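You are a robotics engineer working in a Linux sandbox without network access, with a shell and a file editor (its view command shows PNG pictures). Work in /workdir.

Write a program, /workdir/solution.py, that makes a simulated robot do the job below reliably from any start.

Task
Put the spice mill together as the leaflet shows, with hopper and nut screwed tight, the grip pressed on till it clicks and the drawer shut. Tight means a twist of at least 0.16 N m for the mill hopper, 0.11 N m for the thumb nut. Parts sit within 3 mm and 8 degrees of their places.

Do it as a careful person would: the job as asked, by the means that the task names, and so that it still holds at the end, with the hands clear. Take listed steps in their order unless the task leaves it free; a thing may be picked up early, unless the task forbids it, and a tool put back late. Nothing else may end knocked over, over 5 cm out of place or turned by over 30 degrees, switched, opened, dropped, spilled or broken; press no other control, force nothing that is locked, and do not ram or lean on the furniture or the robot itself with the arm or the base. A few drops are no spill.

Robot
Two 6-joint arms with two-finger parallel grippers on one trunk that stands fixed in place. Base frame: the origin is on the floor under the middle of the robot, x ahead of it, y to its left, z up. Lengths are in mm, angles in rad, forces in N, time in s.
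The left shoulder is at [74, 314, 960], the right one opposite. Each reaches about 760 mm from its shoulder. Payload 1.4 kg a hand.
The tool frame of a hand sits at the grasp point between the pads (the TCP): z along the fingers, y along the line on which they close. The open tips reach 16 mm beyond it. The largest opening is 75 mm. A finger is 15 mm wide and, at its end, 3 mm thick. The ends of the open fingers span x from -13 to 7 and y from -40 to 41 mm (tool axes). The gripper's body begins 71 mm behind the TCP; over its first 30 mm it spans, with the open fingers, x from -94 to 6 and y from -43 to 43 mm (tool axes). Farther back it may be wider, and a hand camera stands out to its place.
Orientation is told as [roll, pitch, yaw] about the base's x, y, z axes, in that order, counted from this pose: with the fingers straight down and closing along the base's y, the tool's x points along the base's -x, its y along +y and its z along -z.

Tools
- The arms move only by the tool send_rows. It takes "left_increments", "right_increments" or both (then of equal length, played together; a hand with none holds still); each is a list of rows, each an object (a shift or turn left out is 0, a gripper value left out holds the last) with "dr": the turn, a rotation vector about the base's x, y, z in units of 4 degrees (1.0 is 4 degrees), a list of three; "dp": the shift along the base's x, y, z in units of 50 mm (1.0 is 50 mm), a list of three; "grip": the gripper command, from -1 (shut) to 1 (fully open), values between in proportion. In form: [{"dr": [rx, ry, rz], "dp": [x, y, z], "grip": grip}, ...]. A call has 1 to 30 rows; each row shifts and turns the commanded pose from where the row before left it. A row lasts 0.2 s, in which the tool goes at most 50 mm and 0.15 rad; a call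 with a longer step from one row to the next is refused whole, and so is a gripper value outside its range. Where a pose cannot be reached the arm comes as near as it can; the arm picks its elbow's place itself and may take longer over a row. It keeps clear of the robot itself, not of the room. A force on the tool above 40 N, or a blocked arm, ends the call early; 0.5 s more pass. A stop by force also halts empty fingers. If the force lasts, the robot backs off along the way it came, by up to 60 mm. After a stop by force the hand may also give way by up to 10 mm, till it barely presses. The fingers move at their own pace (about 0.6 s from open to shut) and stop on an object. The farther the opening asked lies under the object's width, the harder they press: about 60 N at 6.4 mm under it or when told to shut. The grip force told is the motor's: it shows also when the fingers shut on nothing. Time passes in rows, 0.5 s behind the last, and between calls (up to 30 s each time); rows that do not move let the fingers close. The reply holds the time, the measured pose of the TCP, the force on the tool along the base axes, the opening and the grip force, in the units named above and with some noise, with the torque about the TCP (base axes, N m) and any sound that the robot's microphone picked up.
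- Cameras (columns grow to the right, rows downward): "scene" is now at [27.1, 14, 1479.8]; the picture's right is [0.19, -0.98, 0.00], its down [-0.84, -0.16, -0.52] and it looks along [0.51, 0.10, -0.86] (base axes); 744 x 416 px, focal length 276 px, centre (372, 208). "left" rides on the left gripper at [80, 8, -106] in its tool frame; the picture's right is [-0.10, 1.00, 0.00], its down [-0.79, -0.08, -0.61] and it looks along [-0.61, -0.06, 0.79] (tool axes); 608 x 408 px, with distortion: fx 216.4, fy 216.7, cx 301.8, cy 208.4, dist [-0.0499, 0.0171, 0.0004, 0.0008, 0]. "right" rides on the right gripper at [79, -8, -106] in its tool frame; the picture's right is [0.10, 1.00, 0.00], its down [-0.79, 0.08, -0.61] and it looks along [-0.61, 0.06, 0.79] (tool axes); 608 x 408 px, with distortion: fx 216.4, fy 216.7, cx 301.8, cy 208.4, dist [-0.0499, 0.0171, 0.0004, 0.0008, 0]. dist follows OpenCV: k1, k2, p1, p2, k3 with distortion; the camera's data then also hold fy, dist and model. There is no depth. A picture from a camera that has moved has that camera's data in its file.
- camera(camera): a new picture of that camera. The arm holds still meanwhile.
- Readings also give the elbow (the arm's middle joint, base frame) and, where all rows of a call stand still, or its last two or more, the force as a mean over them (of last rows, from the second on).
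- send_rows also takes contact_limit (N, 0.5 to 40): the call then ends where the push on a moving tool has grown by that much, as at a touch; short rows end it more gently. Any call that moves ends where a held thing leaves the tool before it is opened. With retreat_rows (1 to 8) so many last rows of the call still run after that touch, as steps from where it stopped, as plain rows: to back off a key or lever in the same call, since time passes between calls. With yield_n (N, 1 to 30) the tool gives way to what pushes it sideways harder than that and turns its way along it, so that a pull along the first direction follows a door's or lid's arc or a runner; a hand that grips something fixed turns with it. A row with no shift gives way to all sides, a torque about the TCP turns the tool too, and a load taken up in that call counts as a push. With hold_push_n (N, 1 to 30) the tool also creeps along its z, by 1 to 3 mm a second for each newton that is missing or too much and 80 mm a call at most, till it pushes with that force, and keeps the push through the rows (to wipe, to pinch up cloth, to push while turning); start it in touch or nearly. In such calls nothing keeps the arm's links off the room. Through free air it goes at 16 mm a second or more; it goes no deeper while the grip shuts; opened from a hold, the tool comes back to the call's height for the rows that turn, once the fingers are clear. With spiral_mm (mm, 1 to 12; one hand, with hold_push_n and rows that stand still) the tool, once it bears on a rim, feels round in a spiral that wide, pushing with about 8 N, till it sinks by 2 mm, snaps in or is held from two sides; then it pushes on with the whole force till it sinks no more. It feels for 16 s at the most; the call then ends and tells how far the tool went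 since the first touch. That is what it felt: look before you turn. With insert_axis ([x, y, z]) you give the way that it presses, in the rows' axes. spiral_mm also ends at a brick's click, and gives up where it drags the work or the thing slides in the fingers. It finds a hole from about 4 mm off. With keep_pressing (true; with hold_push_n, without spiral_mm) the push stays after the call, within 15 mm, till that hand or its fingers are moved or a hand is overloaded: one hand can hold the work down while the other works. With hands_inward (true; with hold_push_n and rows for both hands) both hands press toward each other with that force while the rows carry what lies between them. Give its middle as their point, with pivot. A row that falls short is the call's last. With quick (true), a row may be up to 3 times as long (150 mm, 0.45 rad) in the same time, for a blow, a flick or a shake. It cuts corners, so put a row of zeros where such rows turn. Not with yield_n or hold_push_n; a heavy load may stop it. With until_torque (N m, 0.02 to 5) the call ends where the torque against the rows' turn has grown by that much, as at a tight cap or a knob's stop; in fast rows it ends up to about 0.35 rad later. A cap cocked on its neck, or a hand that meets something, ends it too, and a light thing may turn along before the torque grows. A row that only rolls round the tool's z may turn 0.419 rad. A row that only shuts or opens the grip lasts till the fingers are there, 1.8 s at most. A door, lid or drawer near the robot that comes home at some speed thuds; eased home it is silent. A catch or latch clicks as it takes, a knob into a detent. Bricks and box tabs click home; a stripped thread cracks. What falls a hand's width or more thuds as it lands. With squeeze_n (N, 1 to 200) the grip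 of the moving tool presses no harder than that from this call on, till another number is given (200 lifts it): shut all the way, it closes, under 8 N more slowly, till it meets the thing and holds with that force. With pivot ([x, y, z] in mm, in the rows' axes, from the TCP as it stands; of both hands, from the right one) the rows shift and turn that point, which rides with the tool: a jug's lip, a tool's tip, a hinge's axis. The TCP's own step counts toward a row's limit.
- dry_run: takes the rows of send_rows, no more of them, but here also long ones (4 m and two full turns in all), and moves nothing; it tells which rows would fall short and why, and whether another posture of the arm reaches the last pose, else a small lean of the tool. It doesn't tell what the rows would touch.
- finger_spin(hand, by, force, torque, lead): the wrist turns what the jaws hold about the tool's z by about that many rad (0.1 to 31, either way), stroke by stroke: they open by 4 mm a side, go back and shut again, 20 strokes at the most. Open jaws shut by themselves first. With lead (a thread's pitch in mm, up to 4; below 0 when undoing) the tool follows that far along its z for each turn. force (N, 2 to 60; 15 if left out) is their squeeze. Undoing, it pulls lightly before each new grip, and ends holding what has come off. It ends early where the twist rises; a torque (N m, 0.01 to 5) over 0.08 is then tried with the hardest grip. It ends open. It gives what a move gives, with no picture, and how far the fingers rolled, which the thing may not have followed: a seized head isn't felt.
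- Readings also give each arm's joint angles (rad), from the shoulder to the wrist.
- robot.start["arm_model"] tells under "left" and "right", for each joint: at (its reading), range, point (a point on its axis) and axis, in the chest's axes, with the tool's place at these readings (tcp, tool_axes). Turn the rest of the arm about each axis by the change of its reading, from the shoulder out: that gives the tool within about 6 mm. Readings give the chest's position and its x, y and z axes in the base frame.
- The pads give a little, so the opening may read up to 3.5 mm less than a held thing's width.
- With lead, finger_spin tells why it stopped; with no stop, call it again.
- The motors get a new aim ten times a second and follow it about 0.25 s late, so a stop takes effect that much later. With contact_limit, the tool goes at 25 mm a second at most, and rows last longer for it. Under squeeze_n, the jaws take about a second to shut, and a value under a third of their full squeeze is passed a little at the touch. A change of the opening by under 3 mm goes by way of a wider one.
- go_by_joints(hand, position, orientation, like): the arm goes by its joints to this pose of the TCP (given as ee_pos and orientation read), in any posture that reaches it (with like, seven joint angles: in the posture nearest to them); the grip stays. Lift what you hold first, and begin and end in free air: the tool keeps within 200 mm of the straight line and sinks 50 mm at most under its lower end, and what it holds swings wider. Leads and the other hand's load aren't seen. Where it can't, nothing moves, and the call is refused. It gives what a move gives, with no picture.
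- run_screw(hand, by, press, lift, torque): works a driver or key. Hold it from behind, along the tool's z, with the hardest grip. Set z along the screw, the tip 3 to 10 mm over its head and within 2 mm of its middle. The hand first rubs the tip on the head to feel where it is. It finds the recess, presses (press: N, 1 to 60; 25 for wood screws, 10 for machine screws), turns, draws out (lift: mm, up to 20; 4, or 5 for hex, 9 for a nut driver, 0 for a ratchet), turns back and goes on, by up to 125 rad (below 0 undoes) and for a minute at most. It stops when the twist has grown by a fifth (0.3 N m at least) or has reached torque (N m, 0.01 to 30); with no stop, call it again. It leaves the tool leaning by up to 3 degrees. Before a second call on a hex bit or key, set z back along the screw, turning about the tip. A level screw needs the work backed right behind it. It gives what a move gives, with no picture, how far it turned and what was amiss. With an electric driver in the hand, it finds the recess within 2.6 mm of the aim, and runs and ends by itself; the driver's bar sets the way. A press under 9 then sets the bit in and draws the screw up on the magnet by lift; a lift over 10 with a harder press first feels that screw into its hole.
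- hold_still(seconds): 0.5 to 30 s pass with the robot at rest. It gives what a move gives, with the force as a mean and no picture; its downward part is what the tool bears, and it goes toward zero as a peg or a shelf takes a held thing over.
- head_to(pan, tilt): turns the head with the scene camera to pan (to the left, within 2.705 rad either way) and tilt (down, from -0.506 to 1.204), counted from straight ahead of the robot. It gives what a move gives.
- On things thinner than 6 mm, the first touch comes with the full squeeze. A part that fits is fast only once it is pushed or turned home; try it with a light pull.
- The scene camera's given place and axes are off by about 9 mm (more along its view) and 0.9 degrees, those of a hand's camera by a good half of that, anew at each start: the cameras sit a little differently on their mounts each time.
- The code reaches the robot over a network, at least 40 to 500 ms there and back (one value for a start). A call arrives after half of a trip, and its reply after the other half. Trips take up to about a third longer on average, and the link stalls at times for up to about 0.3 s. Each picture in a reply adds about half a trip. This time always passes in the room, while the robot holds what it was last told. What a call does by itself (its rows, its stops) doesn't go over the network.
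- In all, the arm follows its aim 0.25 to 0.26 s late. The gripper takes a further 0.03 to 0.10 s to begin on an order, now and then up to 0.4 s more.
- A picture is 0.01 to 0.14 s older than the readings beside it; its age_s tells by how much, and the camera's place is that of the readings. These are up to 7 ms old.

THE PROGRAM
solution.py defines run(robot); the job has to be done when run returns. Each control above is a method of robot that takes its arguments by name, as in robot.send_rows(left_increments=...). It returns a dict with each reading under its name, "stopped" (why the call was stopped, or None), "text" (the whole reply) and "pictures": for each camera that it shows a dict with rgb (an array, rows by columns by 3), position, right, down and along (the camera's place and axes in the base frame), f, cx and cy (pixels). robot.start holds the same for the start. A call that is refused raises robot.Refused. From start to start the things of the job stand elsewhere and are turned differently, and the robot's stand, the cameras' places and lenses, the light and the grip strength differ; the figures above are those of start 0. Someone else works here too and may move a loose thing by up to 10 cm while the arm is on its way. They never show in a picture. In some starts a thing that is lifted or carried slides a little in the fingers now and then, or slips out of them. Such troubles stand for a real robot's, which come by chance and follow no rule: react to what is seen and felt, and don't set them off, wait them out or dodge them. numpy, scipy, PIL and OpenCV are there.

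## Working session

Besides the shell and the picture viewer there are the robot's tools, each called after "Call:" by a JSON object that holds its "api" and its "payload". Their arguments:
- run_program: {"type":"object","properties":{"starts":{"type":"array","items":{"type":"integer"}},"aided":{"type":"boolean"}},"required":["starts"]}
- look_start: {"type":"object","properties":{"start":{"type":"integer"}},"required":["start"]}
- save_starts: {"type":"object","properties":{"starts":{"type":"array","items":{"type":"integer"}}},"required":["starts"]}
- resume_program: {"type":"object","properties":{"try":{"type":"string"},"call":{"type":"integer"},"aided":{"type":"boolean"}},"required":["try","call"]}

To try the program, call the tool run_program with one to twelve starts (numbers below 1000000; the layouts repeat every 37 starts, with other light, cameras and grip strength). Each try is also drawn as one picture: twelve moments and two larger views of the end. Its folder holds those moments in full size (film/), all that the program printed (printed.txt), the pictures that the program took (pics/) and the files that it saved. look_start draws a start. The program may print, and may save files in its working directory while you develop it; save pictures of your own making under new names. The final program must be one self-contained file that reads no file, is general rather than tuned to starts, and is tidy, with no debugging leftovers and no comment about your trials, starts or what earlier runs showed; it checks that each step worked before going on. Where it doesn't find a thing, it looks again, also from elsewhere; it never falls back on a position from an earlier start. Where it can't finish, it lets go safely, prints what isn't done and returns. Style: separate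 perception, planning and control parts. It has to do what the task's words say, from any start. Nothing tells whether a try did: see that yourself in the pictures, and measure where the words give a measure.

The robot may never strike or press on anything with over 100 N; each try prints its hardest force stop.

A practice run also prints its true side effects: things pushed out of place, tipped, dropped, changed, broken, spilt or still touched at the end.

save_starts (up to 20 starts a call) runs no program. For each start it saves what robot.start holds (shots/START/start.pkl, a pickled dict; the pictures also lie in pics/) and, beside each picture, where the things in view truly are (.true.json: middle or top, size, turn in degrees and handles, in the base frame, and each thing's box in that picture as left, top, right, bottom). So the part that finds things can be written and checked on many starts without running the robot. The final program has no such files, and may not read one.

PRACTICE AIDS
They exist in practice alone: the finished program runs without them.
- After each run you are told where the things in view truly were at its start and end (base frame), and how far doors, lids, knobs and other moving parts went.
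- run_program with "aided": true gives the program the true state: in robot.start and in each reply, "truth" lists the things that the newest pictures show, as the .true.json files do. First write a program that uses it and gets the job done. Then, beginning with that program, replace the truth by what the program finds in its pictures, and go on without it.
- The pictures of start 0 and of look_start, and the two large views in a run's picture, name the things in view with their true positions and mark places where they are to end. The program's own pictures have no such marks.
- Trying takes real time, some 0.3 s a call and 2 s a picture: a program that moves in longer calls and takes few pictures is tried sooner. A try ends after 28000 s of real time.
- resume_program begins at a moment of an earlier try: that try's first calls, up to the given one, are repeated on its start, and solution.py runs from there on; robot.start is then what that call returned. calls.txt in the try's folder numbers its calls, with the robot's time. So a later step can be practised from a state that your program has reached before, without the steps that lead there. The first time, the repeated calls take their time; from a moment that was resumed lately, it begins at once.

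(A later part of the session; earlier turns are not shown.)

View /workdir/v/m0.png

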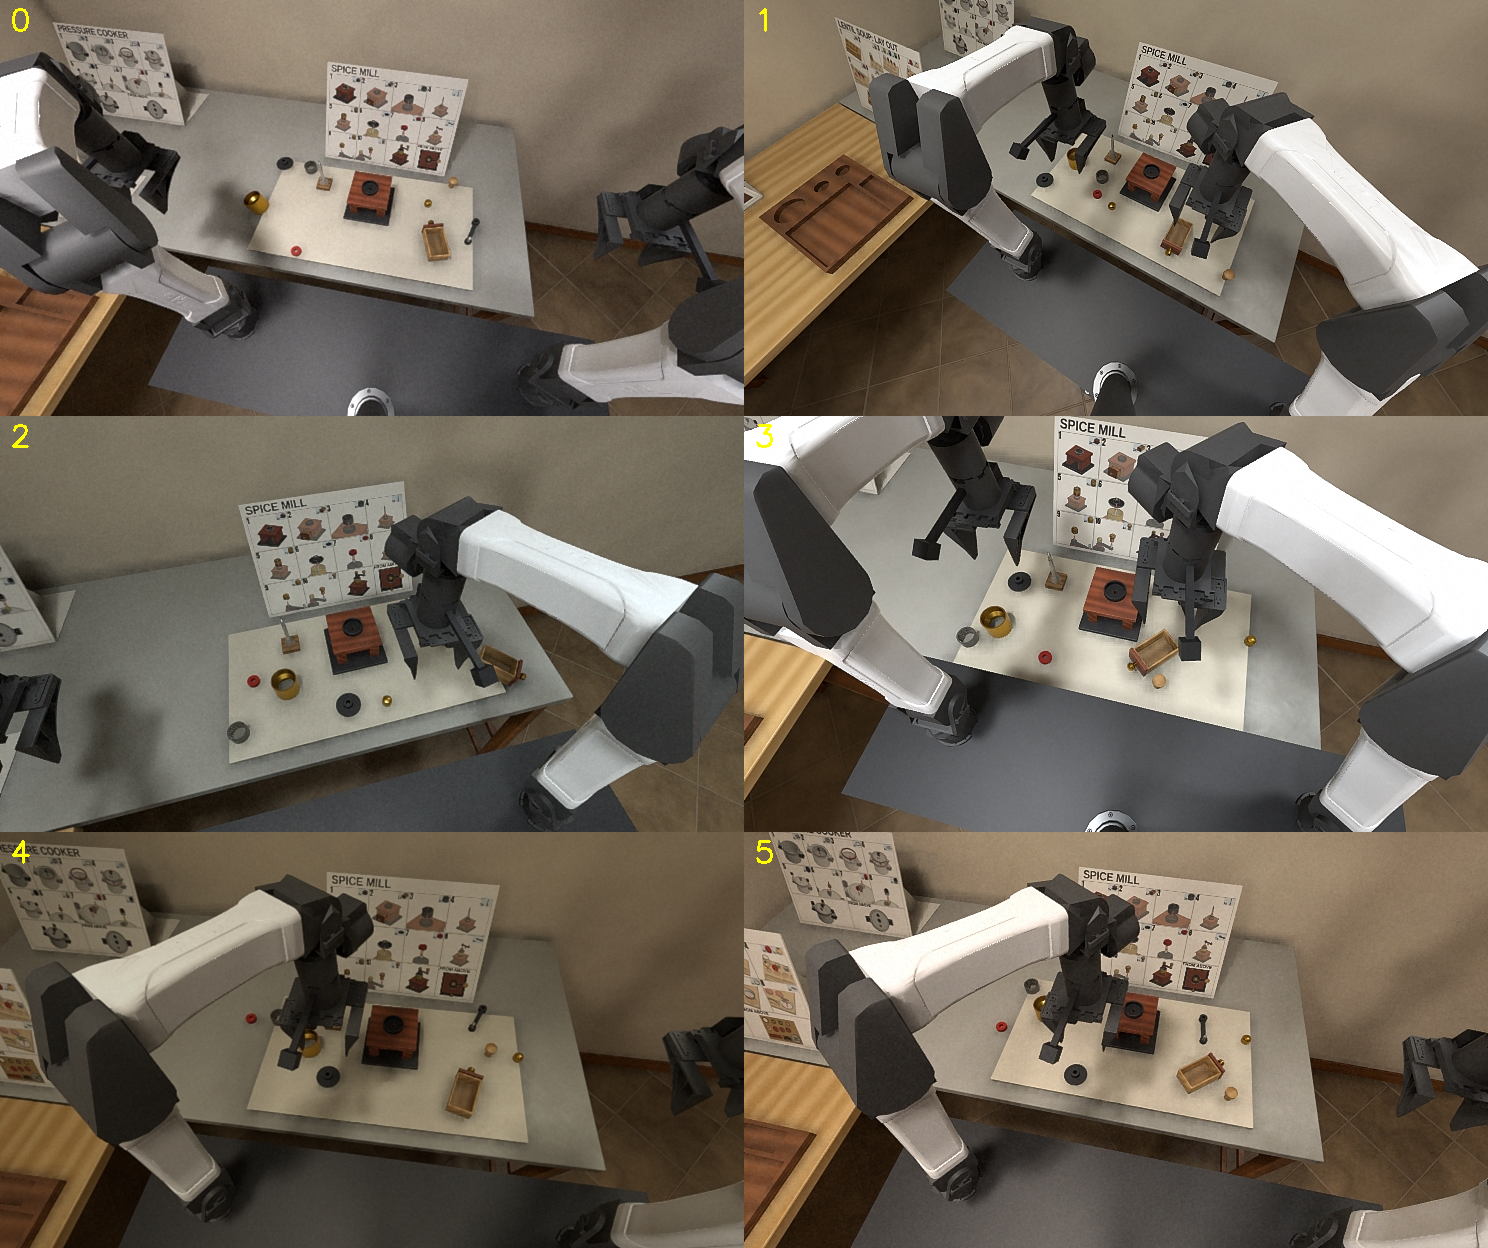

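```bash
cd /workdir; cat > tab2.py <<'E'
import json,glob,pickle
import numpy as np
for s in range(37):
    T={}
    for c in ['scene','left','right']:
        d=json.load(open(f'shots/{s}/pics/000_{c}.true.json'))
        for t in d['things']: T[t['name']]=t
    o='%2d '%s
    for n,k in [('pastry board','B'),('spice mill case','case'),('burr spindle','sp'),('spice drawer','dr'),('ring burr','rb'),('mill hopper','ho'),('hopper cover','cv'),('thrust collar','co'),('mill crank','cr'),('thumb nut','nu'),('crank grip','gr')]:
        t=T.get(n)
        if t is None: o+=' %s:-'%k; continue
        o+=' %s:%d,%d'%(k,t['centre'][0],t['centre'][1])
        if k in('B','case','dr'): o+='/%d'%t['yaw']
        if t['tilt']: o+='!T%d'%t['tilt']
        elif t['foot_top_z'][0]<745 and k!='B': o+='!L'
    print(o, [n for n in T if n not in ('pastry board','spice mill case','burr spindle','spice drawer','ring burr','mill hopper','hopper cover','thrust collar','mill crank','thumb nut','crank grip','mill leaflet')] or '')
E
python3 tab2.py
```

```text
 0  B:- case:469,102/-90 sp:514,262 dr:375,-104/106 rb:568,323 ho:397,443!T16 cv:573,419 co:273,277 cr:427,-213 nu:500,-77 gr:585,-146 
 1  B:424,173/-90 case:469,173/-90 sp:514,333 dr:340,23/-90 rb:424,320 ho:435,429 cv:321,482 co:361,301 cr:507,-33 nu:346,238 gr:310,-142 
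 2  B:466,-77/-89 case:511,-76/-89 sp:554,84 dr:357,-409/-40!T13 rb:349,216 ho:433,104 cv:356,-29 co:471,181 cr:576,-267 nu:343,-117 gr:464,-304 
 3  B:354,102/-90 case:399,102/-90 sp:444,262 dr:300,-2/-133 rb:249,407 ho:294,352 cv:421,350 co:245,223 cr:429,-68 nu:390,-218 gr:243,-30 
 4  B:424,31/-90 case:469,31/-90 sp:514,191 dr:355,-150/74 rb:508,340 ho:431,238 cv:355,175 co:508,424!L cr:571,-189 nu:462,-284 gr:467,-212 
 5  B:466,63/-90 case:511,63/-90 sp:556,223 dr:407,-132/38 rb:593,373 ho:512,303 cv:346,176 co:452,416!L cr:544,-128 nu:531,-240 gr:360,-197 
 6  B:460,66/-90 case:505,66/-90 sp:550,226 dr:375,-84/-90 rb:337,370 ho:448,239 cv:385,172 co:492,396!T33 cr:525,-127 nu:381,-276!L gr:506,-221 
 7  B:424,31/-90 case:469,31/-90 sp:514,191 dr:507,-304/130!T10 rb:292,268 ho:366,221 cv:464,365!T20 co:377,358!T43 cr:329,96 nu:337,-301!L gr:424,-167 
 8  B:460,-4/-90 case:505,-4/-90 sp:550,156 dr:576,-238/2 rb:337,34 ho:451,296 cv:534,252 co:452,135 cr:455,-361!L nu:406,-109 gr:363,-136 
 9  B:389,-4/-90 case:365,-126/42 sp:479,156 dr:474,-322/61 rb:423,328!T26 ho:299,50 cv:501,235 co:359,177 cr:339,-362!T8 nu:261,-214 gr:497,-185 
10  B:424,-40/-90 case:469,-40/-90 sp:514,120 dr:426,-224/-113 rb:465,217 ho:342,248 cv:340,78 co:399,330!L cr:538,-302 nu:403,-310 gr:396,-392!T78 
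11  B:458,134/-90 case:417,16/61 sp:548,294 dr:540,-194/148!T10 rb:530,363 ho:403,449 cv:428,240 co:360,127 cr:625,-98 nu:401,-149 gr:318,-120 
12  B:424,31/-90 case:469,31/-90 sp:514,191 dr:335,-100/71 rb:416,243 ho:344,338 cv:463,375!T15 co:314,157 cr:393,-314!T11 nu:288,-176 gr:497,-274 
13  B:424,31/-90 case:469,31/-90 sp:514,191 dr:333,-90/-77 rb:457,233 ho:420,314 cv:367,203 co:320,313 cr:535,-211 nu:493,-129 gr:404,-273 
14  B:460,-4/-90 case:505,-4/-90 sp:550,156 dr:357,-110/150 rb:329,282 ho:530,284 cv:476,192 co:396,330!T90 cr:598,-264 nu:444,-223 gr:372,-413!T78 
15  B:460,66/-90 case:505,66/-90 sp:550,226 dr:384,-74/47 rb:454,253 ho:339,307 cv:398,190 co:319,145 cr:550,-192 nu:528,-272!L gr:395,-349!T78 
16  B:429,98/-90 case:474,98/-90 sp:519,258 dr:344,-52/-90 rb:333,428!T30 ho:436,436!T17 cv:455,309 co:373,353 cr:346,173 nu:497,-206 gr:460,-247!L 
17  B:393,207/-90 case:438,207/-90 sp:483,367 dr:316,59/-173 rb:522,475 ho:390,520 cv:276,446 co:261,139 cr:527,26 nu:458,-149!T180 gr:292,256 
18  B:424,31/-90 case:469,31/-90 sp:514,191 dr:363,-120/-45 rb:361,373!T18 ho:556,344 cv:326,138 co:281,320 cr:521,-168 nu:363,-252 gr:402,-321!L 
19  B:354,173/-90 case:399,173/-90 sp:444,333 dr:248,32/48 rb:275,486 ho:278,319 cv:375,513!T16 co:238,258 cr:396,-17 nu:298,-103 gr:221,193 
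20  B:460,-4/-90 case:505,-4/-90 sp:550,156 dr:389,-347/145!T8 rb:394,301 ho:636,305!T17 cv:336,104 co:374,-88 cr:532,-302 nu:472,-259 gr:309,-29 
21  B:460,137/-90 case:505,137/-90 sp:550,297 dr:438,-52/47 rb:619,390 ho:512,379 cv:359,241 co:463,505!L cr:416,-207!T10 nu:379,82 gr:539,-134 
22  B:389,66/-90 case:434,66/-90 sp:479,226 dr:327,-43/-124 rb:506,384 ho:385,398!T23 cv:369,216 co:272,206 cr:504,-148 nu:397,-240 gr:412,-143 
23  B:424,173/-90 case:469,173/-90 sp:514,333 dr:346,-51/14 rb:434,437 ho:301,483 cv:586,479 co:286,278 cr:533,-137 nu:432,-172!T90 gr:327,-169!L 
24  B:460,66/-90 case:505,66/-90 sp:550,226 dr:384,-96/154 rb:332,187 ho:445,358 cv:364,274 co:638,329!T37 cr:518,-270!L nu:315,29 gr:602,-172 
25  B:530,-4/-90 case:575,-4/-90 sp:620,156 dr:694,-252/52 rb:535,247 ho:576,328!T22 cv:425,175 co:379,-25 cr:433,-340!T38 nu:385,-234 gr:530,-303 
26  B:392,137/-89 case:437,137/-89 sp:479,298 dr:294,-37/-121 rb:489,364 ho:341,320 cv:401,476!T17 co:433,327 cr:520,-114 nu:279,-209!L gr:252,180 
27  B:424,102/-90 case:469,102/-90 sp:514,262 dr:478,-235/163!T9 rb:484,380 ho:378,396 cv:404,252 co:433,335 cr:406,-158 nu:556,-105 gr:274,117 
28  B:- case:469,173/-90 sp:514,333 dr:424,-53/20 rb:539,455 ho:459,519!T14 cv:404,323 co:342,279 cr:529,-129 nu:555,-80 gr:273,-62 
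29  B:389,137/-90 case:434,137/-90 sp:479,297 dr:304,-13/-90 rb:395,452 ho:363,286 cv:267,363 co:272,260 cr:495,-146 nu:516,-42 gr:470,-62 
30  B:460,66/-90 case:505,66/-90 sp:550,226 dr:380,-66/-17 rb:583,294 ho:436,267 cv:366,146 co:378,225 cr:431,-226 nu:313,-182 gr:610,-163 
31  B:460,137/-90 case:505,137/-90 sp:550,297 dr:558,-65/-165 rb:552,487!L ho:472,414 cv:394,292 co:383,471!T90 cr:350,-195!T17 nu:422,-211!T90 gr:522,-165 
32  B:495,31/-90 case:540,31/-90 sp:585,191 dr:396,-145/35 rb:628,335 ho:411,342 cv:517,227 co:354,40 cr:471,-224 nu:407,102 gr:564,-272 
33  B:389,-75/-90 case:434,-75/-90 sp:479,85 dr:299,-404/-58!T14 rb:537,228 ho:398,145 cv:301,231 co:289,-29 cr:462,-410!T44 nu:474,-225 gr:269,-120 
34  B:389,66/-90 case:434,66/-90 sp:479,226 dr:345,-87/-127 rb:356,224 ho:473,370 cv:260,127 co:403,283 cr:434,-272!L nu:344,-289!L gr:472,-204 
35  B:390,62/-90 case:435,61/-90 sp:481,221 dr:320,-86/-160 rb:477,397!T22 ho:421,332 cv:299,138 co:568,352!T47 cr:509,-231 nu:289,-238 gr:389,-269!L 
36  B:460,-4/-90 case:505,-4/-90 sp:550,156 dr:407,-154/-145 rb:380,305 ho:473,193 cv:357,80 co:556,297 cr:525,-339!T12 nu:325,-251 gr:546,-188 
```

```bash
cd /workdir; cat > solution.py <<'E'
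import numpy as np, os, sys, time
from scipy.spatial.transform import Rotation as Rot
def show(r,h):
    print('t',r['time'],r[h+'_ee_pos'],r[h+'_orientation'],r[h+'_ft_force'],r['stopped'],list(r['pictures'].keys()))
def run(robot):
    print(os.getcwd(), os.listdir('.'), os.path.exists('/workdir/tab.py'), sys.version, os.cpu_count())
    print([a for a in dir(robot) if not a.startswith('_')])
    print(robot.start.get('truth'))
    r=robot.head_to(pan=0.12,tilt=0.75); print(r['text']); show(r,'left')
    r=robot.camera(camera='scene'); print(r['text'], r.keys())
    for y in (230,102,-30):
        h='left' if y>50 else 'right'
        for z in (1000,930):
            r=robot.go_by_joints(hand=h,position=[590,y,z],orientation=[0,-1.15,0]); show(r,h)
            r=robot.camera(camera=h)
        if y==102:
            r=robot.go_by_joints(hand=h,position=[350,400,1000],orientation=[0,0,0]); show(r,h)
    r=robot.send_rows(right_increments=[dict(dp=[-1,0,0.5])]*3); print(r['text']); show(r,'right')
    r=robot.send_rows(right_increments=[dict(dp=[0,0,0])]*3); show(r,'right')
    r=robot.send_rows(right_increments=[dict(dp=[0,0,0])]*3); show(r,'right')
    r=robot.send_rows(right_increments=[dict(dp=[0,0,0.1])]*1); show(r,'right')
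    r=robot.send_rows(right_increments=[dict(dp=[0,0,0.1])]*1); show(r,'right')
    r=robot.send_rows(right_increments=[dict(dp=[0,0,-0.1])]*1); show(r,'right')
    r=robot.send_rows(right_increments=[dict(dp=[0,0,-0.1])]*1); show(r,'right')
    r=robot.dry_run(right_increments=[dict(dp=[10,0,-0.1])]*1); print(r)
    r=robot.hold_still(seconds=1); print(r['text'])
E
```

```text
(no output)
```

Call:
{"api": "run_program", "payload": {"starts": [0], "aided": true}}

```text
start 0: the program crashed; ended at 11 s after 16 calls; force stops 0; side effects: none; picture: runs/004_start0/film.png
truly, at the start (base frame, mm): spice mill case middle [469.0, 102.0, 796.0], turned -90.0 degrees; spice drawer middle [375.0, -104.0, 774.0], turned 106.0 degrees; ring burr middle [568.0, 323.0, 764.0], turned 32.0 degrees; burr spindle middle [514.0, 262.0, 814.0], turned -90.0 degrees; hopper cover middle [573.0, 419.0, 762.0], turned 40.0 degrees; thrust collar middle [273.0, 277.0, 757.0], turned -122.0 degrees; mill crank middle [427.0, -213.0, 766.0], turned 162.0 degrees; mill hopper middle [397.0, 443.0, 772.0], turned -97.0 degrees; thumb nut middle [500.0, -77.0, 762.0], turned 115.0 degrees; crank grip middle [585.0, -146.0, 771.0], turned -167.0 degrees
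truly, at the end (base frame, mm): spice mill case middle [469.0, 102.0, 796.0], turned -90.0 degrees; spice drawer middle [375.0, -104.0, 774.0], turned 106.0 degrees; ring burr middle [568.0, 323.0, 764.0], turned 32.0 degrees; burr spindle middle [514.0, 262.0, 814.0], turned -90.0 degrees; hopper cover middle [573.0, 419.0, 762.0], turned 40.0 degrees; thrust collar middle [273.0, 277.0, 757.0], turned -122.0 degrees; mill crank middle [427.0, -213.0, 766.0], turned 162.0 degrees; mill hopper middle [397.0, 443.0, 772.0], turned -97.0 degrees; thumb nut middle [500.0, -77.0, 762.0], turned 115.0 degrees; mill leaflet middle [730.0, 83.0, 873.0], turned -91.0 degrees; pastry board middle [424.0, 102.0, 753.0], turned -90.0 degrees
_z': [752.0, 780.0]}, {'name': 'mill hopper', 'centre': [397.0, 443.0, 772.0], 'size': [58.0, 58.0, 50.0], 'yaw': -97.0, 'tilt': 16, 'foot_top_z': [739.0, 805.0]}, {'name': 'thumb nut', 'centre': [500.0, -77.0, 762.0], 'size': [24.0, 23.0, 21.0], 'yaw': 115.0, 'tilt': 0, 'foot_top_z': [752.0, 773.0]}, {'name': 'crank grip', 'centre': [585.0, -146.0, 771.0], 'size': [28.0, 28.0, 39.0], 'yaw': -167.0, 'tilt': 0, 'foot_top_z': [752.0, 791.0]}]
time: 1.3
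left_ee_pos: [220.2, 500.2, 1028.9]
left_orientation: [0.016, 0.004, 0.005]
left_ft_force: [-0.2, -0.1, -0.4]
left_torque: [-0.03, 0.01, 0.03]
left_finger_gap: 74.9
left_grip_force: 0.1
left_joint angles: [-0.768, 0.061, 0.0, 1.569, 1.504, 1.585, -0.763]
left_elbow: [85.9, 325.0, 1223.9]
right_ee_pos: [291.9, -415.3, 998.1]
right_orientation: [-0.005, -0.001, -0.004]
right_ft_force: [-0.3, -1.0, -0.3]
right_torque: [-0.03, 0.01, 0.02]
right_finger_gap: 74.9
right_grip_force: 0.0
right_joint angles: [-0.393, 0.101, 0.0, 1.648, 1.389, 1.576, -0.391]
right_elbow: [103.0, -318.1, 1223.0]
chest position: [0.1, 0.0, 959.9]
chest axes: [[1.0, 0.0, 0.0], [0.0, 1.0, 0.0], [0.0, 0.0, 1.0]]
head pan, tilt: [0.122, 0.752]
t 1.3 [220.2, 500.2, 1028.9] [0.016, 0.004, 0.005] [-0.2, -0.1, -0.4] None []
taken dict_keys(['stopped', 'text', 'taken', 'truth', 'pictures'])
t 2.9 [590.0, 225.8, 1006.6] [-0.009, -1.159, -0.007] [-1.2, 0.0, 0.1] None []
t 4.1 [589.0, 226.4, 929.5] [0.002, -1.141, -0.014] [0.5, -0.5, 1.7] None []
t 5.3 [589.3, 100.6, 1004.0] [-0.009, -1.157, 0.0] [1.0, -1.2, 1.2] None []
t 6.4 [589.5, 100.0, 929.7] [0.004, -1.147, -0.011] [-0.3, -0.9, 0.8] None []
t 8.0 [349.4, 400.3, 997.6] [0.0, 0.005, 0.007] [2.6, -1.2, -0.2] None []
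t 9.5 [586.3, -23.5, 1002.5] [0.007, -1.15, 0.011] [-3.1, -2.1, -1.1] None []
t 10.6 [588.3, -26.8, 930.9] [-0.003, -1.145, 0.012] [2.8, 1.8, 0.2] None []
Traceback (most recent call last):
  File "solution.py", line 18, in run
    r=robot.send_rows(right_increments=[dict(dp=[-1,0,0.5])]*3); print(r['text']); show(r,'right')
Refused: row 1 steps farther than a row can; nothing moved
```

```bash
cd /workdir; ls runs/004_start0 runs/004_start0/pics; head -c 1500 runs/004_start0/printed.txt; cat runs/004_start0/calls.txt
```

```text
runs/004_start0:
calls.txt
film
film.png
pics
printed.txt
solution.py

runs/004_start0/pics:
000_left.json
000_left.png
000_right.json
000_right.png
000_scene.json
000_scene.png
002_scene.json
002_scene.png
004_left.json
004_left.png
006_left.json
006_left.png
008_left.json
008_left.png
011_left.json
011_left.png
014_right.json
014_right.png
016_right.json
016_right.png
/workdir/runs/004_start0 ['.link', 'solution.py', 'printed.txt', 'pics'] True 3.13.15 (main, Aug  5 2026, 12:25:43) [GCC 15.3.0] 2
['Refused', 'start']
[{'name': 'spice mill case', 'centre': [469.0, 102.0, 796.0], 'size': [140.0, 140.0, 88.0], 'yaw': -90.0, 'tilt': 0, 'foot_top_z': [752.0, 840.0]}, {'name': 'spice drawer', 'centre': [375.0, -104.0, 774.0], 'size': [58.0, 117.0, 44.0], 'yaw': 106.0, 'tilt': 0, 'foot_top_z': [752.0, 796.0]}, {'name': 'ring burr', 'centre': [568.0, 323.0, 764.0], 'size': [42.0, 42.0, 24.0], 'yaw': 32.0, 'tilt': 0, 'foot_top_z': [752.0, 776.0]}, {'name': 'burr spindle', 'centre': [514.0, 262.0, 814.0], 'size': [28.0, 28.0, 113.0], 'yaw': -90.0, 'tilt': 0, 'foot_top_z': [758.0, 871.0]}, {'name': 'hopper cover', 'centre': [573.0, 419.0, 762.0], 'size': [58.0, 58.0, 21.0], 'yaw': 40.0, 'tilt': 0, 'foot_top_z': [752.0, 773.0]}, {'name': 'thrust collar',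 'centre': [273.0, 277.0, 757.0], 'size': [30.0, 29.0, 11.0], 'yaw': -122.0, 'tilt': 0, 'foot_top_z': [752.0, 763.0]}, {'name': 'mill crank', 'centre': [427.0, -213.0, 766.0], 'size': [91.0, 22.0, 28.0], 'yaw': 162.0, 'tilt': 0, 'foot_top_z': [752.0, 780.0]}, {'name': 'mill hopper', 'centre': [397.0, 443.0, 772.0], 'size': [58.0, 58.0, 50.0], 'yaw': -97.0, 'tilt': 16, 'foot_top_z': [739.0, 805.0]}, {'name': 'thumb nut', 'centre': [500.0, -77.0, 762.0], 'size': [24.0, 23.0, 21.0], 'yaw': 115.0, 'tilt': 0, 'foot_top_z': [752.0, 773.0]}, {'name': 'crank grip', 'centre': [585.0, -146.0, 771.0], 'size': [281 1.3 s head_to
2 1.4 s camera
3 2.9 s go_by_joints
4 3.0 s camera
5 4.1 s go_by_joints
6 4.2 s camera
7 5.3 s go_by_joints
8 5.4 s camera
9 6.4 s go_by_joints
10 6.5 s camera
11 8.0 s go_by_joints
12 9.5 s go_by_joints
13 9.6 s camera
14 10.6 s go_by_joints
15 10.7 s camera
```

```bash
cd /workdir; cat > mont.py <<'E'
import sys,cv2,numpy as np
# usage: mont.py out cols scale rot files...
out,cols,sc,rot=sys.argv[1],int(sys.argv[2]),float(sys.argv[3]),int(sys.argv[4])
ims=[]
for f in sys.argv[5:]:
    im=cv2.imread(f)
    if rot: im=im[::-1,::-1].copy()
    im=cv2.resize(im,None,fx=sc,fy=sc,interpolation=cv2.INTER_CUBIC if sc>1 else cv2.INTER_AREA)
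    cv2.putText(im,f.split('/')[-1][:-4],(4,14),0,0.5,(0,255,255),1)
    ims.append(im)
H=max(i.shape[0] for i in ims);W=max(i.shape[1] for i in ims)
rows=(len(ims)+cols-1)//cols
M=np.zeros((rows*H,cols*W,3),np.uint8)
for k,i in enumerate(ims): M[k//cols*H:k//cols*H+i.shape[0],k%cols*W:k%cols*W+i.shape[1]]=i
cv2.imwrite(out,M)
E
P=runs/004_start0/pics; python3 mont.py v/a.png 2 1.2 1 $P/004_left.png $P/006_left.png $P/008_left.png $P/011_left.png $P/014_right.png $P/016_right.png
```

```text
(no output)
```

View /workdir/v/a.png

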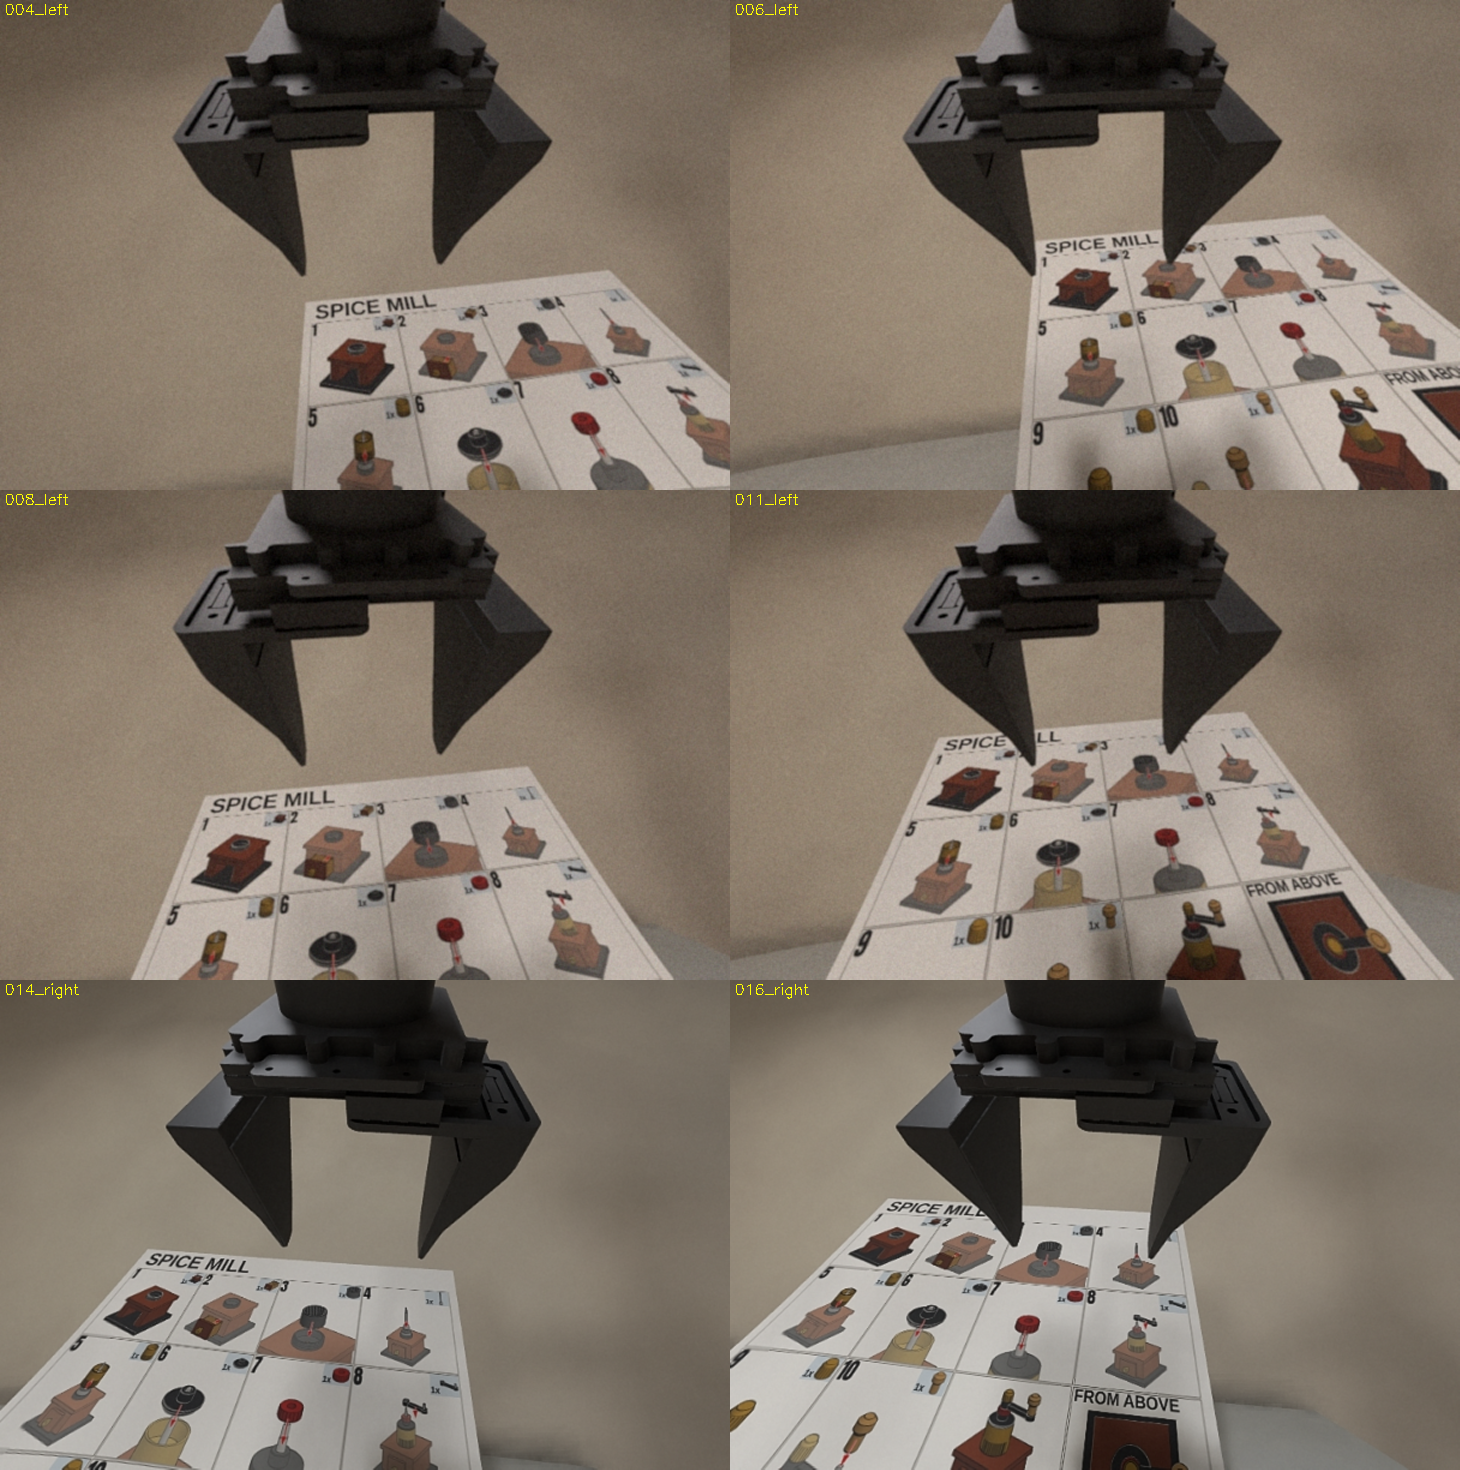

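```bash
cd /workdir; cat > solution.py <<'E'
import numpy as np, os, sys, time
from scipy.spatial.transform import Rotation as Rot
def show(r,h):
    print('t',r['time'],r[h+'_ee_pos'],r[h+'_orientation'],r[h+'_ft_force'],r['stopped'],list(r['pictures'].keys()))
def run(robot):
    def go(h,p,o):
        try:
            r=robot.go_by_joints(hand=h,position=p,orientation=o); show(r,h); return True
        except robot.Refused as e: print('refused',p,o,e)
    go('right',[500,0,1000],[0,-0.6,0])
    for y in (-20,90,180):
        for x,z in ((665,935),(635,860)):
            if go('right',[x,y,z],[0,-0.6,0 if y<100 else 0.2]): robot.camera(camera='right')
        go('right',[560,y,1000],[0,-0.6,0])
    go('right',[400,-100,950],[0,0,0])
    for p,o in (([375,-104,830],[0,0,0]),([375,-104,830],[0,0,1.2]),([375,-104,830],[0,0,-1.2]),([427,-213,810],[0,0,1.3]),([427,-213,810],[0,0,-0.3]),([500,-77,800],[0,0,0]),([585,-146,815],[0,0,0]),([450,0,900],[0,0,0]),([469,102,875],[0,0,0]),([400,102,880],[0,0,0]),([360,102,800],[0,-0.3,0])):
        if go('right',p,o): robot.camera(camera='right')
    go('right',[300,0,900],[0,0,0])
    r=robot.send_rows(right_increments=[dict(dp=[0,-0.8,0.2])]*3); print(r['text']); show(r,'right')
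    r=robot.send_rows(right_increments=[dict(dp=[0,0,0])]*3); show(r,'right')
    r=robot.send_rows(right_increments=[dict(dp=[0,0,0])]*3); show(r,'right')
    for k in range(6): r=robot.send_rows(right_increments=[dict(dp=[0,0,0.02])]*1); show(r,'right')
    for k in range(6): r=robot.send_rows(right_increments=[dict(dp=[0,0,-0.02])]*1); show(r,'right')
    for k in range(6): r=robot.send_rows(right_increments=[dict(dp=[0.02,0,0])]*1); show(r,'right')
    for k in range(6): r=robot.send_rows(right_increments=[dict(dp=[-0.02,0,0])]*1); show(r,'right')
    r=robot.dry_run(right_increments=[dict(dp=[10,0,-0.1])]*1); print(r)
    r=robot.hold_still(seconds=1); print(r['text'])
    go('left',[400,400,950],[0,0,0])
    for p,o in (([397,443,830],[0,0,0]),([397,443,830],[0,0,1.2]),([573,419,800],[0,0,0]),([568,323,800],[0,0,-0.5]),([500,340,920],[0,0,0]),([514,262,900],[0,0,0]),([450,262,900],[0,0,0]),([440,262,800],[0,-0.3,0]),([273,277,790],[0,0,0])):
        if go('left',p,o): robot.camera(camera='left')
E
```

```text
(no output)
```

Call:
{"api": "run_program", "payload": {"starts": [0], "aided": true}}

```text
start 0: the program ran to its end; ended at 53 s after 76 calls; force stops 1, the hardest at 40 N; side effects: none; picture: runs/005_start0/film.png
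truly, at the start (base frame, mm): spice mill case middle [469.0, 102.0, 796.0], turned -90.0 degrees; spice drawer middle [375.0, -104.0, 774.0], turned 106.0 degrees; ring burr middle [568.0, 323.0, 764.0], turned 32.0 degrees; burr spindle middle [514.0, 262.0, 814.0], turned -90.0 degrees; hopper cover middle [573.0, 419.0, 762.0], turned 40.0 degrees; thrust collar middle [273.0, 277.0, 757.0], turned -122.0 degrees; mill crank middle [427.0, -213.0, 766.0], turned 162.0 degrees; mill hopper middle [397.0, 443.0, 772.0], turned -97.0 degrees; thumb nut middle [500.0, -77.0, 762.0], turned 115.0 degrees; crank grip middle [585.0, -146.0, 771.0], turned -167.0 degrees
truly, at the end (base frame, mm): spice mill case middle [466.0, 106.0, 796.0], turned -92.0 degrees; spice drawer middle [401.0, -37.0, 774.0], turned 101.0 degrees; ring burr middle [567.0, 325.0, 764.0], turned 32.0 degrees; burr spindle middle [513.0, 264.0, 814.0], turned -90.0 degrees; hopper cover middle [572.0, 421.0, 762.0], turned 40.0 degrees; thrust collar middle [272.0, 279.0, 757.0], turned -122.0 degrees; mill crank middle [425.0, -211.0, 766.0], turned 162.0 degrees; mill hopper middle [396.0, 445.0, 772.0], turned -98.0 degrees; thumb nut middle [499.0, -75.0, 762.0], turned 115.0 degrees; crank grip middle [583.0, -145.0, 771.0], turned -167.0 degrees; pastry board middle [423.0, 104.0, 753.0], turned -90.0 degrees
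0, 'tilt': 0, 'foot_top_z': [752.0, 773.0]}, {'name': 'thrust collar', 'centre': [272.0, 279.0, 757.0], 'size': [30.0, 29.0, 11.0], 'yaw': -122.0, 'tilt': 0, 'foot_top_z': [752.0, 763.0]}, {'name': 'mill crank', 'centre': [425.0, -211.0, 766.0], 'size': [91.0, 22.0, 28.0], 'yaw': 162.0, 'tilt': 0, 'foot_top_z': [752.0, 780.0]}, {'name': 'mill hopper', 'centre': [396.0, 445.0, 772.0], 'size': [58.0, 58.0, 50.0], 'yaw': -98.0, 'tilt': 16, 'foot_top_z': [739.0, 805.0]}, {'name': 'thumb nut', 'centre': [499.0, -75.0, 762.0], 'size': [24.0, 23.0, 21.0], 'yaw': 115.0, 'tilt': 0, 'foot_top_z': [752.0, 773.0]}, {'name': 'crank grip', 'centre': [583.0, -145.0, 771.0], 'size': [28.0, 28.0, 39.0], 'yaw': -167.0, 'tilt': 0, 'foot_top_z': [752.0, 791.0]}, {'name': 'pastry board', 'centre': [423.0, 104.0, 753.0], 'size': [640.0, 340.0, 26.0], 'yaw': -90.0, 'tilt': 0, 'foot_top_z': [740.0, 766.0]}], 'pictures': {}}
time: 42.2
left_ee_pos: [220.5, 499.9, 1028.9]
left_orientation: [0.016, 0.004, 0.004]
left_ft_force: [-0.5, 0.4, 0.4]
left_mean force: [-0.09, 0.05, -0.08]
left_torque: [-0.01, 0.0, 0.03]
left_finger_gap: 74.9
left_grip_force: 0.1
left_joint angles: [-0.766, 0.061, 0.0, 1.569, 1.504, 1.585, -0.763]
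left_elbow: [85.9, 325.0, 1223.9]
right_ee_pos: [300.0, -121.7, 928.9]
right_orientation: [-0.007, 0.005, 0.004]
right_ft_force: [1.1, 0.2, -0.2]
right_mean force: [0.39, 0.27, 0.41]
right_torque: [-0.05, -0.03, 0.03]
right_finger_gap: 74.9
right_grip_force: 0.0
right_joint angles: [0.562, 0.267, 0.0, 1.728, 1.157, 1.574, 0.56]
right_elbow: [136.0, -252.1, 1215.2]
chest position: [0.1, 0.0, 959.9]
chest axes: [[1.0, 0.0, 0.0], [0.0, 1.0, 0.0], [0.0, 0.0, 1.0]]
head pan, tilt: [0.188, 1.03]
stops so far: 1, the hardest at 40 N
t 43.4 [399.7, 399.8, 950.5] [0.002, 0.004, -0.01] [-2.3, -1.1, -1.2] None []
t 44.4 [396.4, 442.6, 829.0] [0.0, 0.009, 0.0] [0.6, -0.3, 0.8] None []
t 45.8 [396.0, 442.5, 828.0] [0.009, 0.005, 1.194] [2.7, 0.6, -1.3] None []
refused [573, 419, 800] [0, 0, 0] it found no way there; nothing moved
refused [568, 323, 800] [0, 0, -0.5] it found no way there; nothing moved
t 47.6 [501.0, 339.5, 922.8] [0.0, -0.009, 0.003] [1.3, 0.3, 1.1] None []
t 48.9 [511.6, 259.7, 901.7] [-0.002, 0.003, -0.009] [3.5, 0.0, 1.1] None []
t 50.3 [451.7, 262.3, 896.6] [-0.003, -0.007, -0.002] [2.1, -0.2, -0.7] None []
t 51.8 [440.6, 262.2, 799.1] [-0.005, -0.3, 0.003] [3.0, -0.8, -1.2] None []
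t 53.1 [272.9, 276.9, 789.9] [0.004, 0.007, 0.0] [1.3, 0.1, -0.8] None []
```

Call:
{"api": "look_start", "payload": {"start": 9}}

```text
time: 0.0
left_ee_pos: [267.3, 60.7, 1020.5]
left_orientation: [0.002, -0.009, -0.004]
left_ft_force: [0.1, -0.4, -1.1]
left_torque: [0.03, -0.02, 0.0]
left_finger_gap: 75.0
left_grip_force: 0.0
left_joint angles: [0.764, 0.302, 0.0, 1.312, 1.522, 1.578, 0.761]
left_elbow: [131.1, 232.1, 1212.0]
right_ee_pos: [303.6, -145.6, 1002.3]
right_orientation: [0.003, -0.015, 0.0]
right_ft_force: [0.1, 0.1, 0.4]
right_torque: [-0.01, -0.01, 0.01]
right_finger_gap: 75.0
right_grip_force: 0.0
right_joint angles: [0.496, 0.197, 0.0, 1.517, 1.412, 1.576, 0.496]
right_elbow: [122.7, -265.8, 1218.9]
chest position: [0.2, 0.1, 959.7]
chest axes: [[1.0, 0.0, 0.0], [0.0, 1.0, 0.0], [0.0, 0.0, 1.0]]
head pan, tilt: [-0.218, 1.082]
pictures: runs/006_start9/pics/000_scene.png, runs/006_start9/pics/000_right.png, runs/006_start9/pics/000_left.png
```

```bash
cd /workdir; cut -c1-260 runs/005_start0/printed.txt | grep -v '^left_\|^chest'| head -90; ls runs/005_start0/pics/*.png
```

```text
t 1.5 [495.8, 5.9, 1002.0] [0.01, -0.599, 0.007] [-3.8, -2.3, -1.7] None []
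refused [665, -20, 935] [0, -0.6, 0] it found no way there; nothing moved
refused [635, -20, 860] [0, -0.6, 0] it found no way there; nothing moved
refused [560, -20, 1000] [0, -0.6, 0] it found no way there; nothing moved
refused [665, 90, 935] [0, -0.6, 0] it found no way there; nothing moved
refused [635, 90, 860] [0, -0.6, 0] it found no way there; nothing moved
refused [560, 90, 1000] [0, -0.6, 0] it found no way there; nothing moved
refused [665, 180, 935] [0, -0.6, 0.2] it found no way there; nothing moved
refused [635, 180, 860] [0, -0.6, 0.2] it found no way there; nothing moved
refused [560, 180, 1000] [0, -0.6, 0] it found no way there; nothing moved
t 3.8 [401.2, -99.0, 948.2] [-0.003, -0.003, 0.0] [3.9, 1.8, 1.3] None []
t 4.9 [376.6, -105.2, 827.5] [-0.005, -0.002, 0.003] [1.4, 0.5, 1.7] None []
t 6.3 [375.0, -105.3, 827.9] [0.0, 0.003, 1.192] [1.5, 1.5, -0.8] None []
t 8.1 [373.9, -103.5, 828.5] [-0.008, -0.004, -1.194] [2.2, 1.4, 0.0] None []
t 10.1 [426.2, -212.2, 811.2] [-0.004, 0.001, 1.297] [-1.1, 0.1, -0.1] None []
t 11.6 [427.2, -211.2, 810.6] [0.0, -0.002, -0.296] [0.0, 0.4, -0.3] None []
t 13.4 [492.6, -81.1, 794.8] [-0.009, 0.021, -0.007] [3.5, 1.0, -1.4] None []
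refused [585, -146, 815] [0, 0, 0] it found no way there; nothing moved
refused [450, 0, 900] [0, 0, 0] it found no way there; nothing moved
refused [469, 102, 875] [0, 0, 0] it found no way there; nothing moved
refused [400, 102, 880] [0, 0, 0] it found no way there; nothing moved
t 15.2 [472.4, -9.5, 802.8] [-0.068, -0.152, -0.007] [-4.9, -3.4, -0.3] stopped (right hand): the force on the tool passed its limit at 40 N (the readings are from after the stop); the commanded pose is now the measured one []
t 16.8 [302.3, 1.5, 897.3] [-0.003, -0.004, 0.002] [2.3, 2.4, 0.6] None []
time: 18.0
right_ee_pos: [301.0, -119.2, 928.7]
right_orientation: [-0.007, -0.002, -0.005]
right_ft_force: [1.5, 2.9, 0.8]
right_torque: [0.01, -0.01, -0.03]
right_finger_gap: 74.9
right_grip_force: 0.0
right_joint angles: [0.567, 0.267, 0.0, 1.726, 1.15, 1.578, 0.572]
right_elbow: [135.1, -251.8, 1215.0]
right joints allow a turn about the tool's z of: [1.396, -2.793]
head pan, tilt: [0.188, 1.03]
stops so far: 1, the hardest at 40 N
t 18.0 [301.0, -119.2, 928.7] [-0.007, -0.002, -0.005] [1.5, 2.9, 0.8] None []
t 19.2 [300.8, -119.0, 928.5] [-0.007, -0.002, -0.005] [-0.1, -0.1, -0.1] None []
t 20.5 [300.8, -119.1, 928.5] [-0.007, -0.002, -0.005] [0.7, 1.3, 0.3] None []
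t 21.3 [300.3, -119.9, 928.5] [-0.009, 0.002, -0.005] [0.3, 0.3, -0.3] None []
t 22.1 [300.4, -119.7, 928.4] [-0.009, 0.0, -0.005] [-0.3, 0.3, -0.9] None []
t 22.9 [300.0, -119.9, 929.6] [-0.009, 0.002, -0.005] [-0.5, -0.7, -1.0] None []
t 23.8 [300.4, -119.6, 930.2] [-0.009, 0.002, -0.005] [-0.1, 0.3, -0.4] None []
t 24.6 [300.1, -119.9, 931.5] [-0.009, 0.002, -0.005] [1.1, 0.5, -0.5] None []
t 25.5 [300.0, -120.1, 932.6] [-0.01, 0.002, -0.005] [-0.2, 0.1, -1.7] None []
t 26.3 [300.3, -119.9, 932.8] [-0.009, 0.002, -0.005] [-0.3, 0.6, 0.4] None []
t 27.1 [300.3, -119.9, 932.9] [-0.009, 0.002, -0.005] [0.3, -0.1, 0.4] None []
t 28.0 [300.4, -119.9, 932.8] [-0.009, 0.002, -0.005] [1.2, -0.2, -0.2] None []
t 28.8 [300.4, -119.9, 932.1] [-0.009, 0.002, -0.005] [1.2, 0.3, 1.1] None []
t 29.6 [299.9, -119.9, 931.4] [-0.009, 0.002, -0.005] [1.5, 1.4, 0.3] None []
t 30.5 [299.3, -119.1, 930.5] [-0.009, 0.0, -0.001] [0.6, 0.3, -0.7] None []
t 31.3 [300.3, -119.9, 930.3] [-0.008, 0.002, -0.006] [0.5, 0.2, 0.5] None []
t 32.1 [300.7, -120.7, 930.4] [-0.008, 0.002, -0.006] [-1.2, 0.4, 0.9] None []
t 33.0 [300.7, -120.7, 930.4] [-0.008, 0.0, -0.006] [-0.5, 0.1, 0.0] None []
t 33.8 [302.0, -120.2, 929.9] [-0.008, 0.0, -0.004] [-1.5, -0.6, 0.2] None []
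t 34.6 [303.8, -120.5, 930.5] [-0.007, -0.002, -0.003] [-0.9, -0.2, 0.7] None []
t 35.5 [303.9, -120.9, 929.6] [-0.009, 0.0, -0.003] [-0.5, 1.2, 0.6] None []
t 36.3 [303.6, -120.7, 929.7] [-0.009, 0.0, -0.003] [-0.6, -0.1, 0.2] None []
t 37.1 [303.9, -120.9, 929.9] [-0.003, 0.002, 0.0] [1.3, 0.9, 0.2] None []
t 37.9 [302.8, -120.8, 929.2] [-0.007, 0.004, 0.002] [1.2, 1.4, -0.4] None []
t 38.8 [301.6, -121.2, 929.2] [-0.007, 0.005, 0.002] [1.2, 0.3, 0.7] None []
t 39.6 [301.6, -121.2, 929.1] [-0.007, 0.005, 0.002] [0.8, 0.7, 0.1] None []
t 40.4 [299.9, -121.6, 928.9] [-0.007, 0.005, 0.004] [0.9, 1.3, -0.1] None []
{'stopped': None, 'text': 'right hand would fall short: row 1 (row 1: joint 4 at its end (1 is at the shoulder); short by 339.0 mm and 0.0 rad; no clear posture reaches the last pose from here)', 'right hand would fall short': 'row 1 (row 1: joint 4 at its end
time: 42.2
right_ee_pos: [300.0, -121.7, 928.9]
right_orientation: [-0.007, 0.005, 0.004]
right_ft_force: [1.1, 0.2, -0.2]
right_mean force: [0.39, 0.27, 0.41]
right_torque: [-0.05, -0.03, 0.03]
right_finger_gap: 74.9
right_grip_force: 0.0
right_joint angles: [0.562, 0.267, 0.0, 1.728, 1.157, 1.574, 0.56]
right_elbow: [136.0, -252.1, 1215.2]
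head pan, tilt: [0.188, 1.03]
stops so far: 1, the hardest at 40 N
t 43.4 [399.7, 399.8, 950.5] [0.002, 0.004, -0.01] [-2.3, -1.1, -1.2] None []
t 44.4 [396.4, 442.6, 829.0] [0.0, 0.009, 0.0] [0.6, -0.3, 0.8] None []
t 45.8 [396.0, 442.5, 828.0] [0.009, 0.005, 1.194] [2.7, 0.6, -1.3] None []
refused [573, 419, 800] [0, 0, 0] it found no way there; nothing moved
refused [568, 323, 800] [0, 0, -0.5] it found no way there; nothing moved
t 47.6 [501.0, 339.5, 922.8] [0.0, -0.009, 0.003] [1.3, 0.3, 1.1] None []
t 48.9 [511.6, 259.7, 901.7] [-0.002, 0.003, -0.009] [3.5, 0.0, 1.1] None []
t 50.3 [451.7, 262.3, 896.6] [-0.003, -0.007, -0.002] [2.1, -0.2, -0.7] None []
t 51.8 [440.6, 262.2, 799.1] [-0.005, -0.3, 0.003] [3.0, -0.8, -1.2] None []
t 53.1 [272.9, 276.9, 789.9] [0.004, 0.007, 0.0] [1.3, 0.1, -0.8] None []
runs/005_start0/pics/000_left.png
runs/005_start0/pics/000_right.png
runs/005_start0/pics/000_scene.png
runs/005_start0/pics/013_right.png
runs/005_start0/pics/016_right.png
runs/005_start0/pics/018_right.png
runs/005_start0/pics/021_right.png
runs/005_start0/pics/023_right.png
runs/005_start0/pics/025_right.png
runs/005_start0/pics/032_right.png
runs/005_start0/pics/070_left.png
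runs/005_start0/pics/072_left.png
runs/005_start0/pics/076_left.png
runs/005_start0/pics/079_left.png
runs/005_start0/pics/081_left.png
runs/005_start0/pics/083_left.png
runs/005_start0/pics/085_left.png
```

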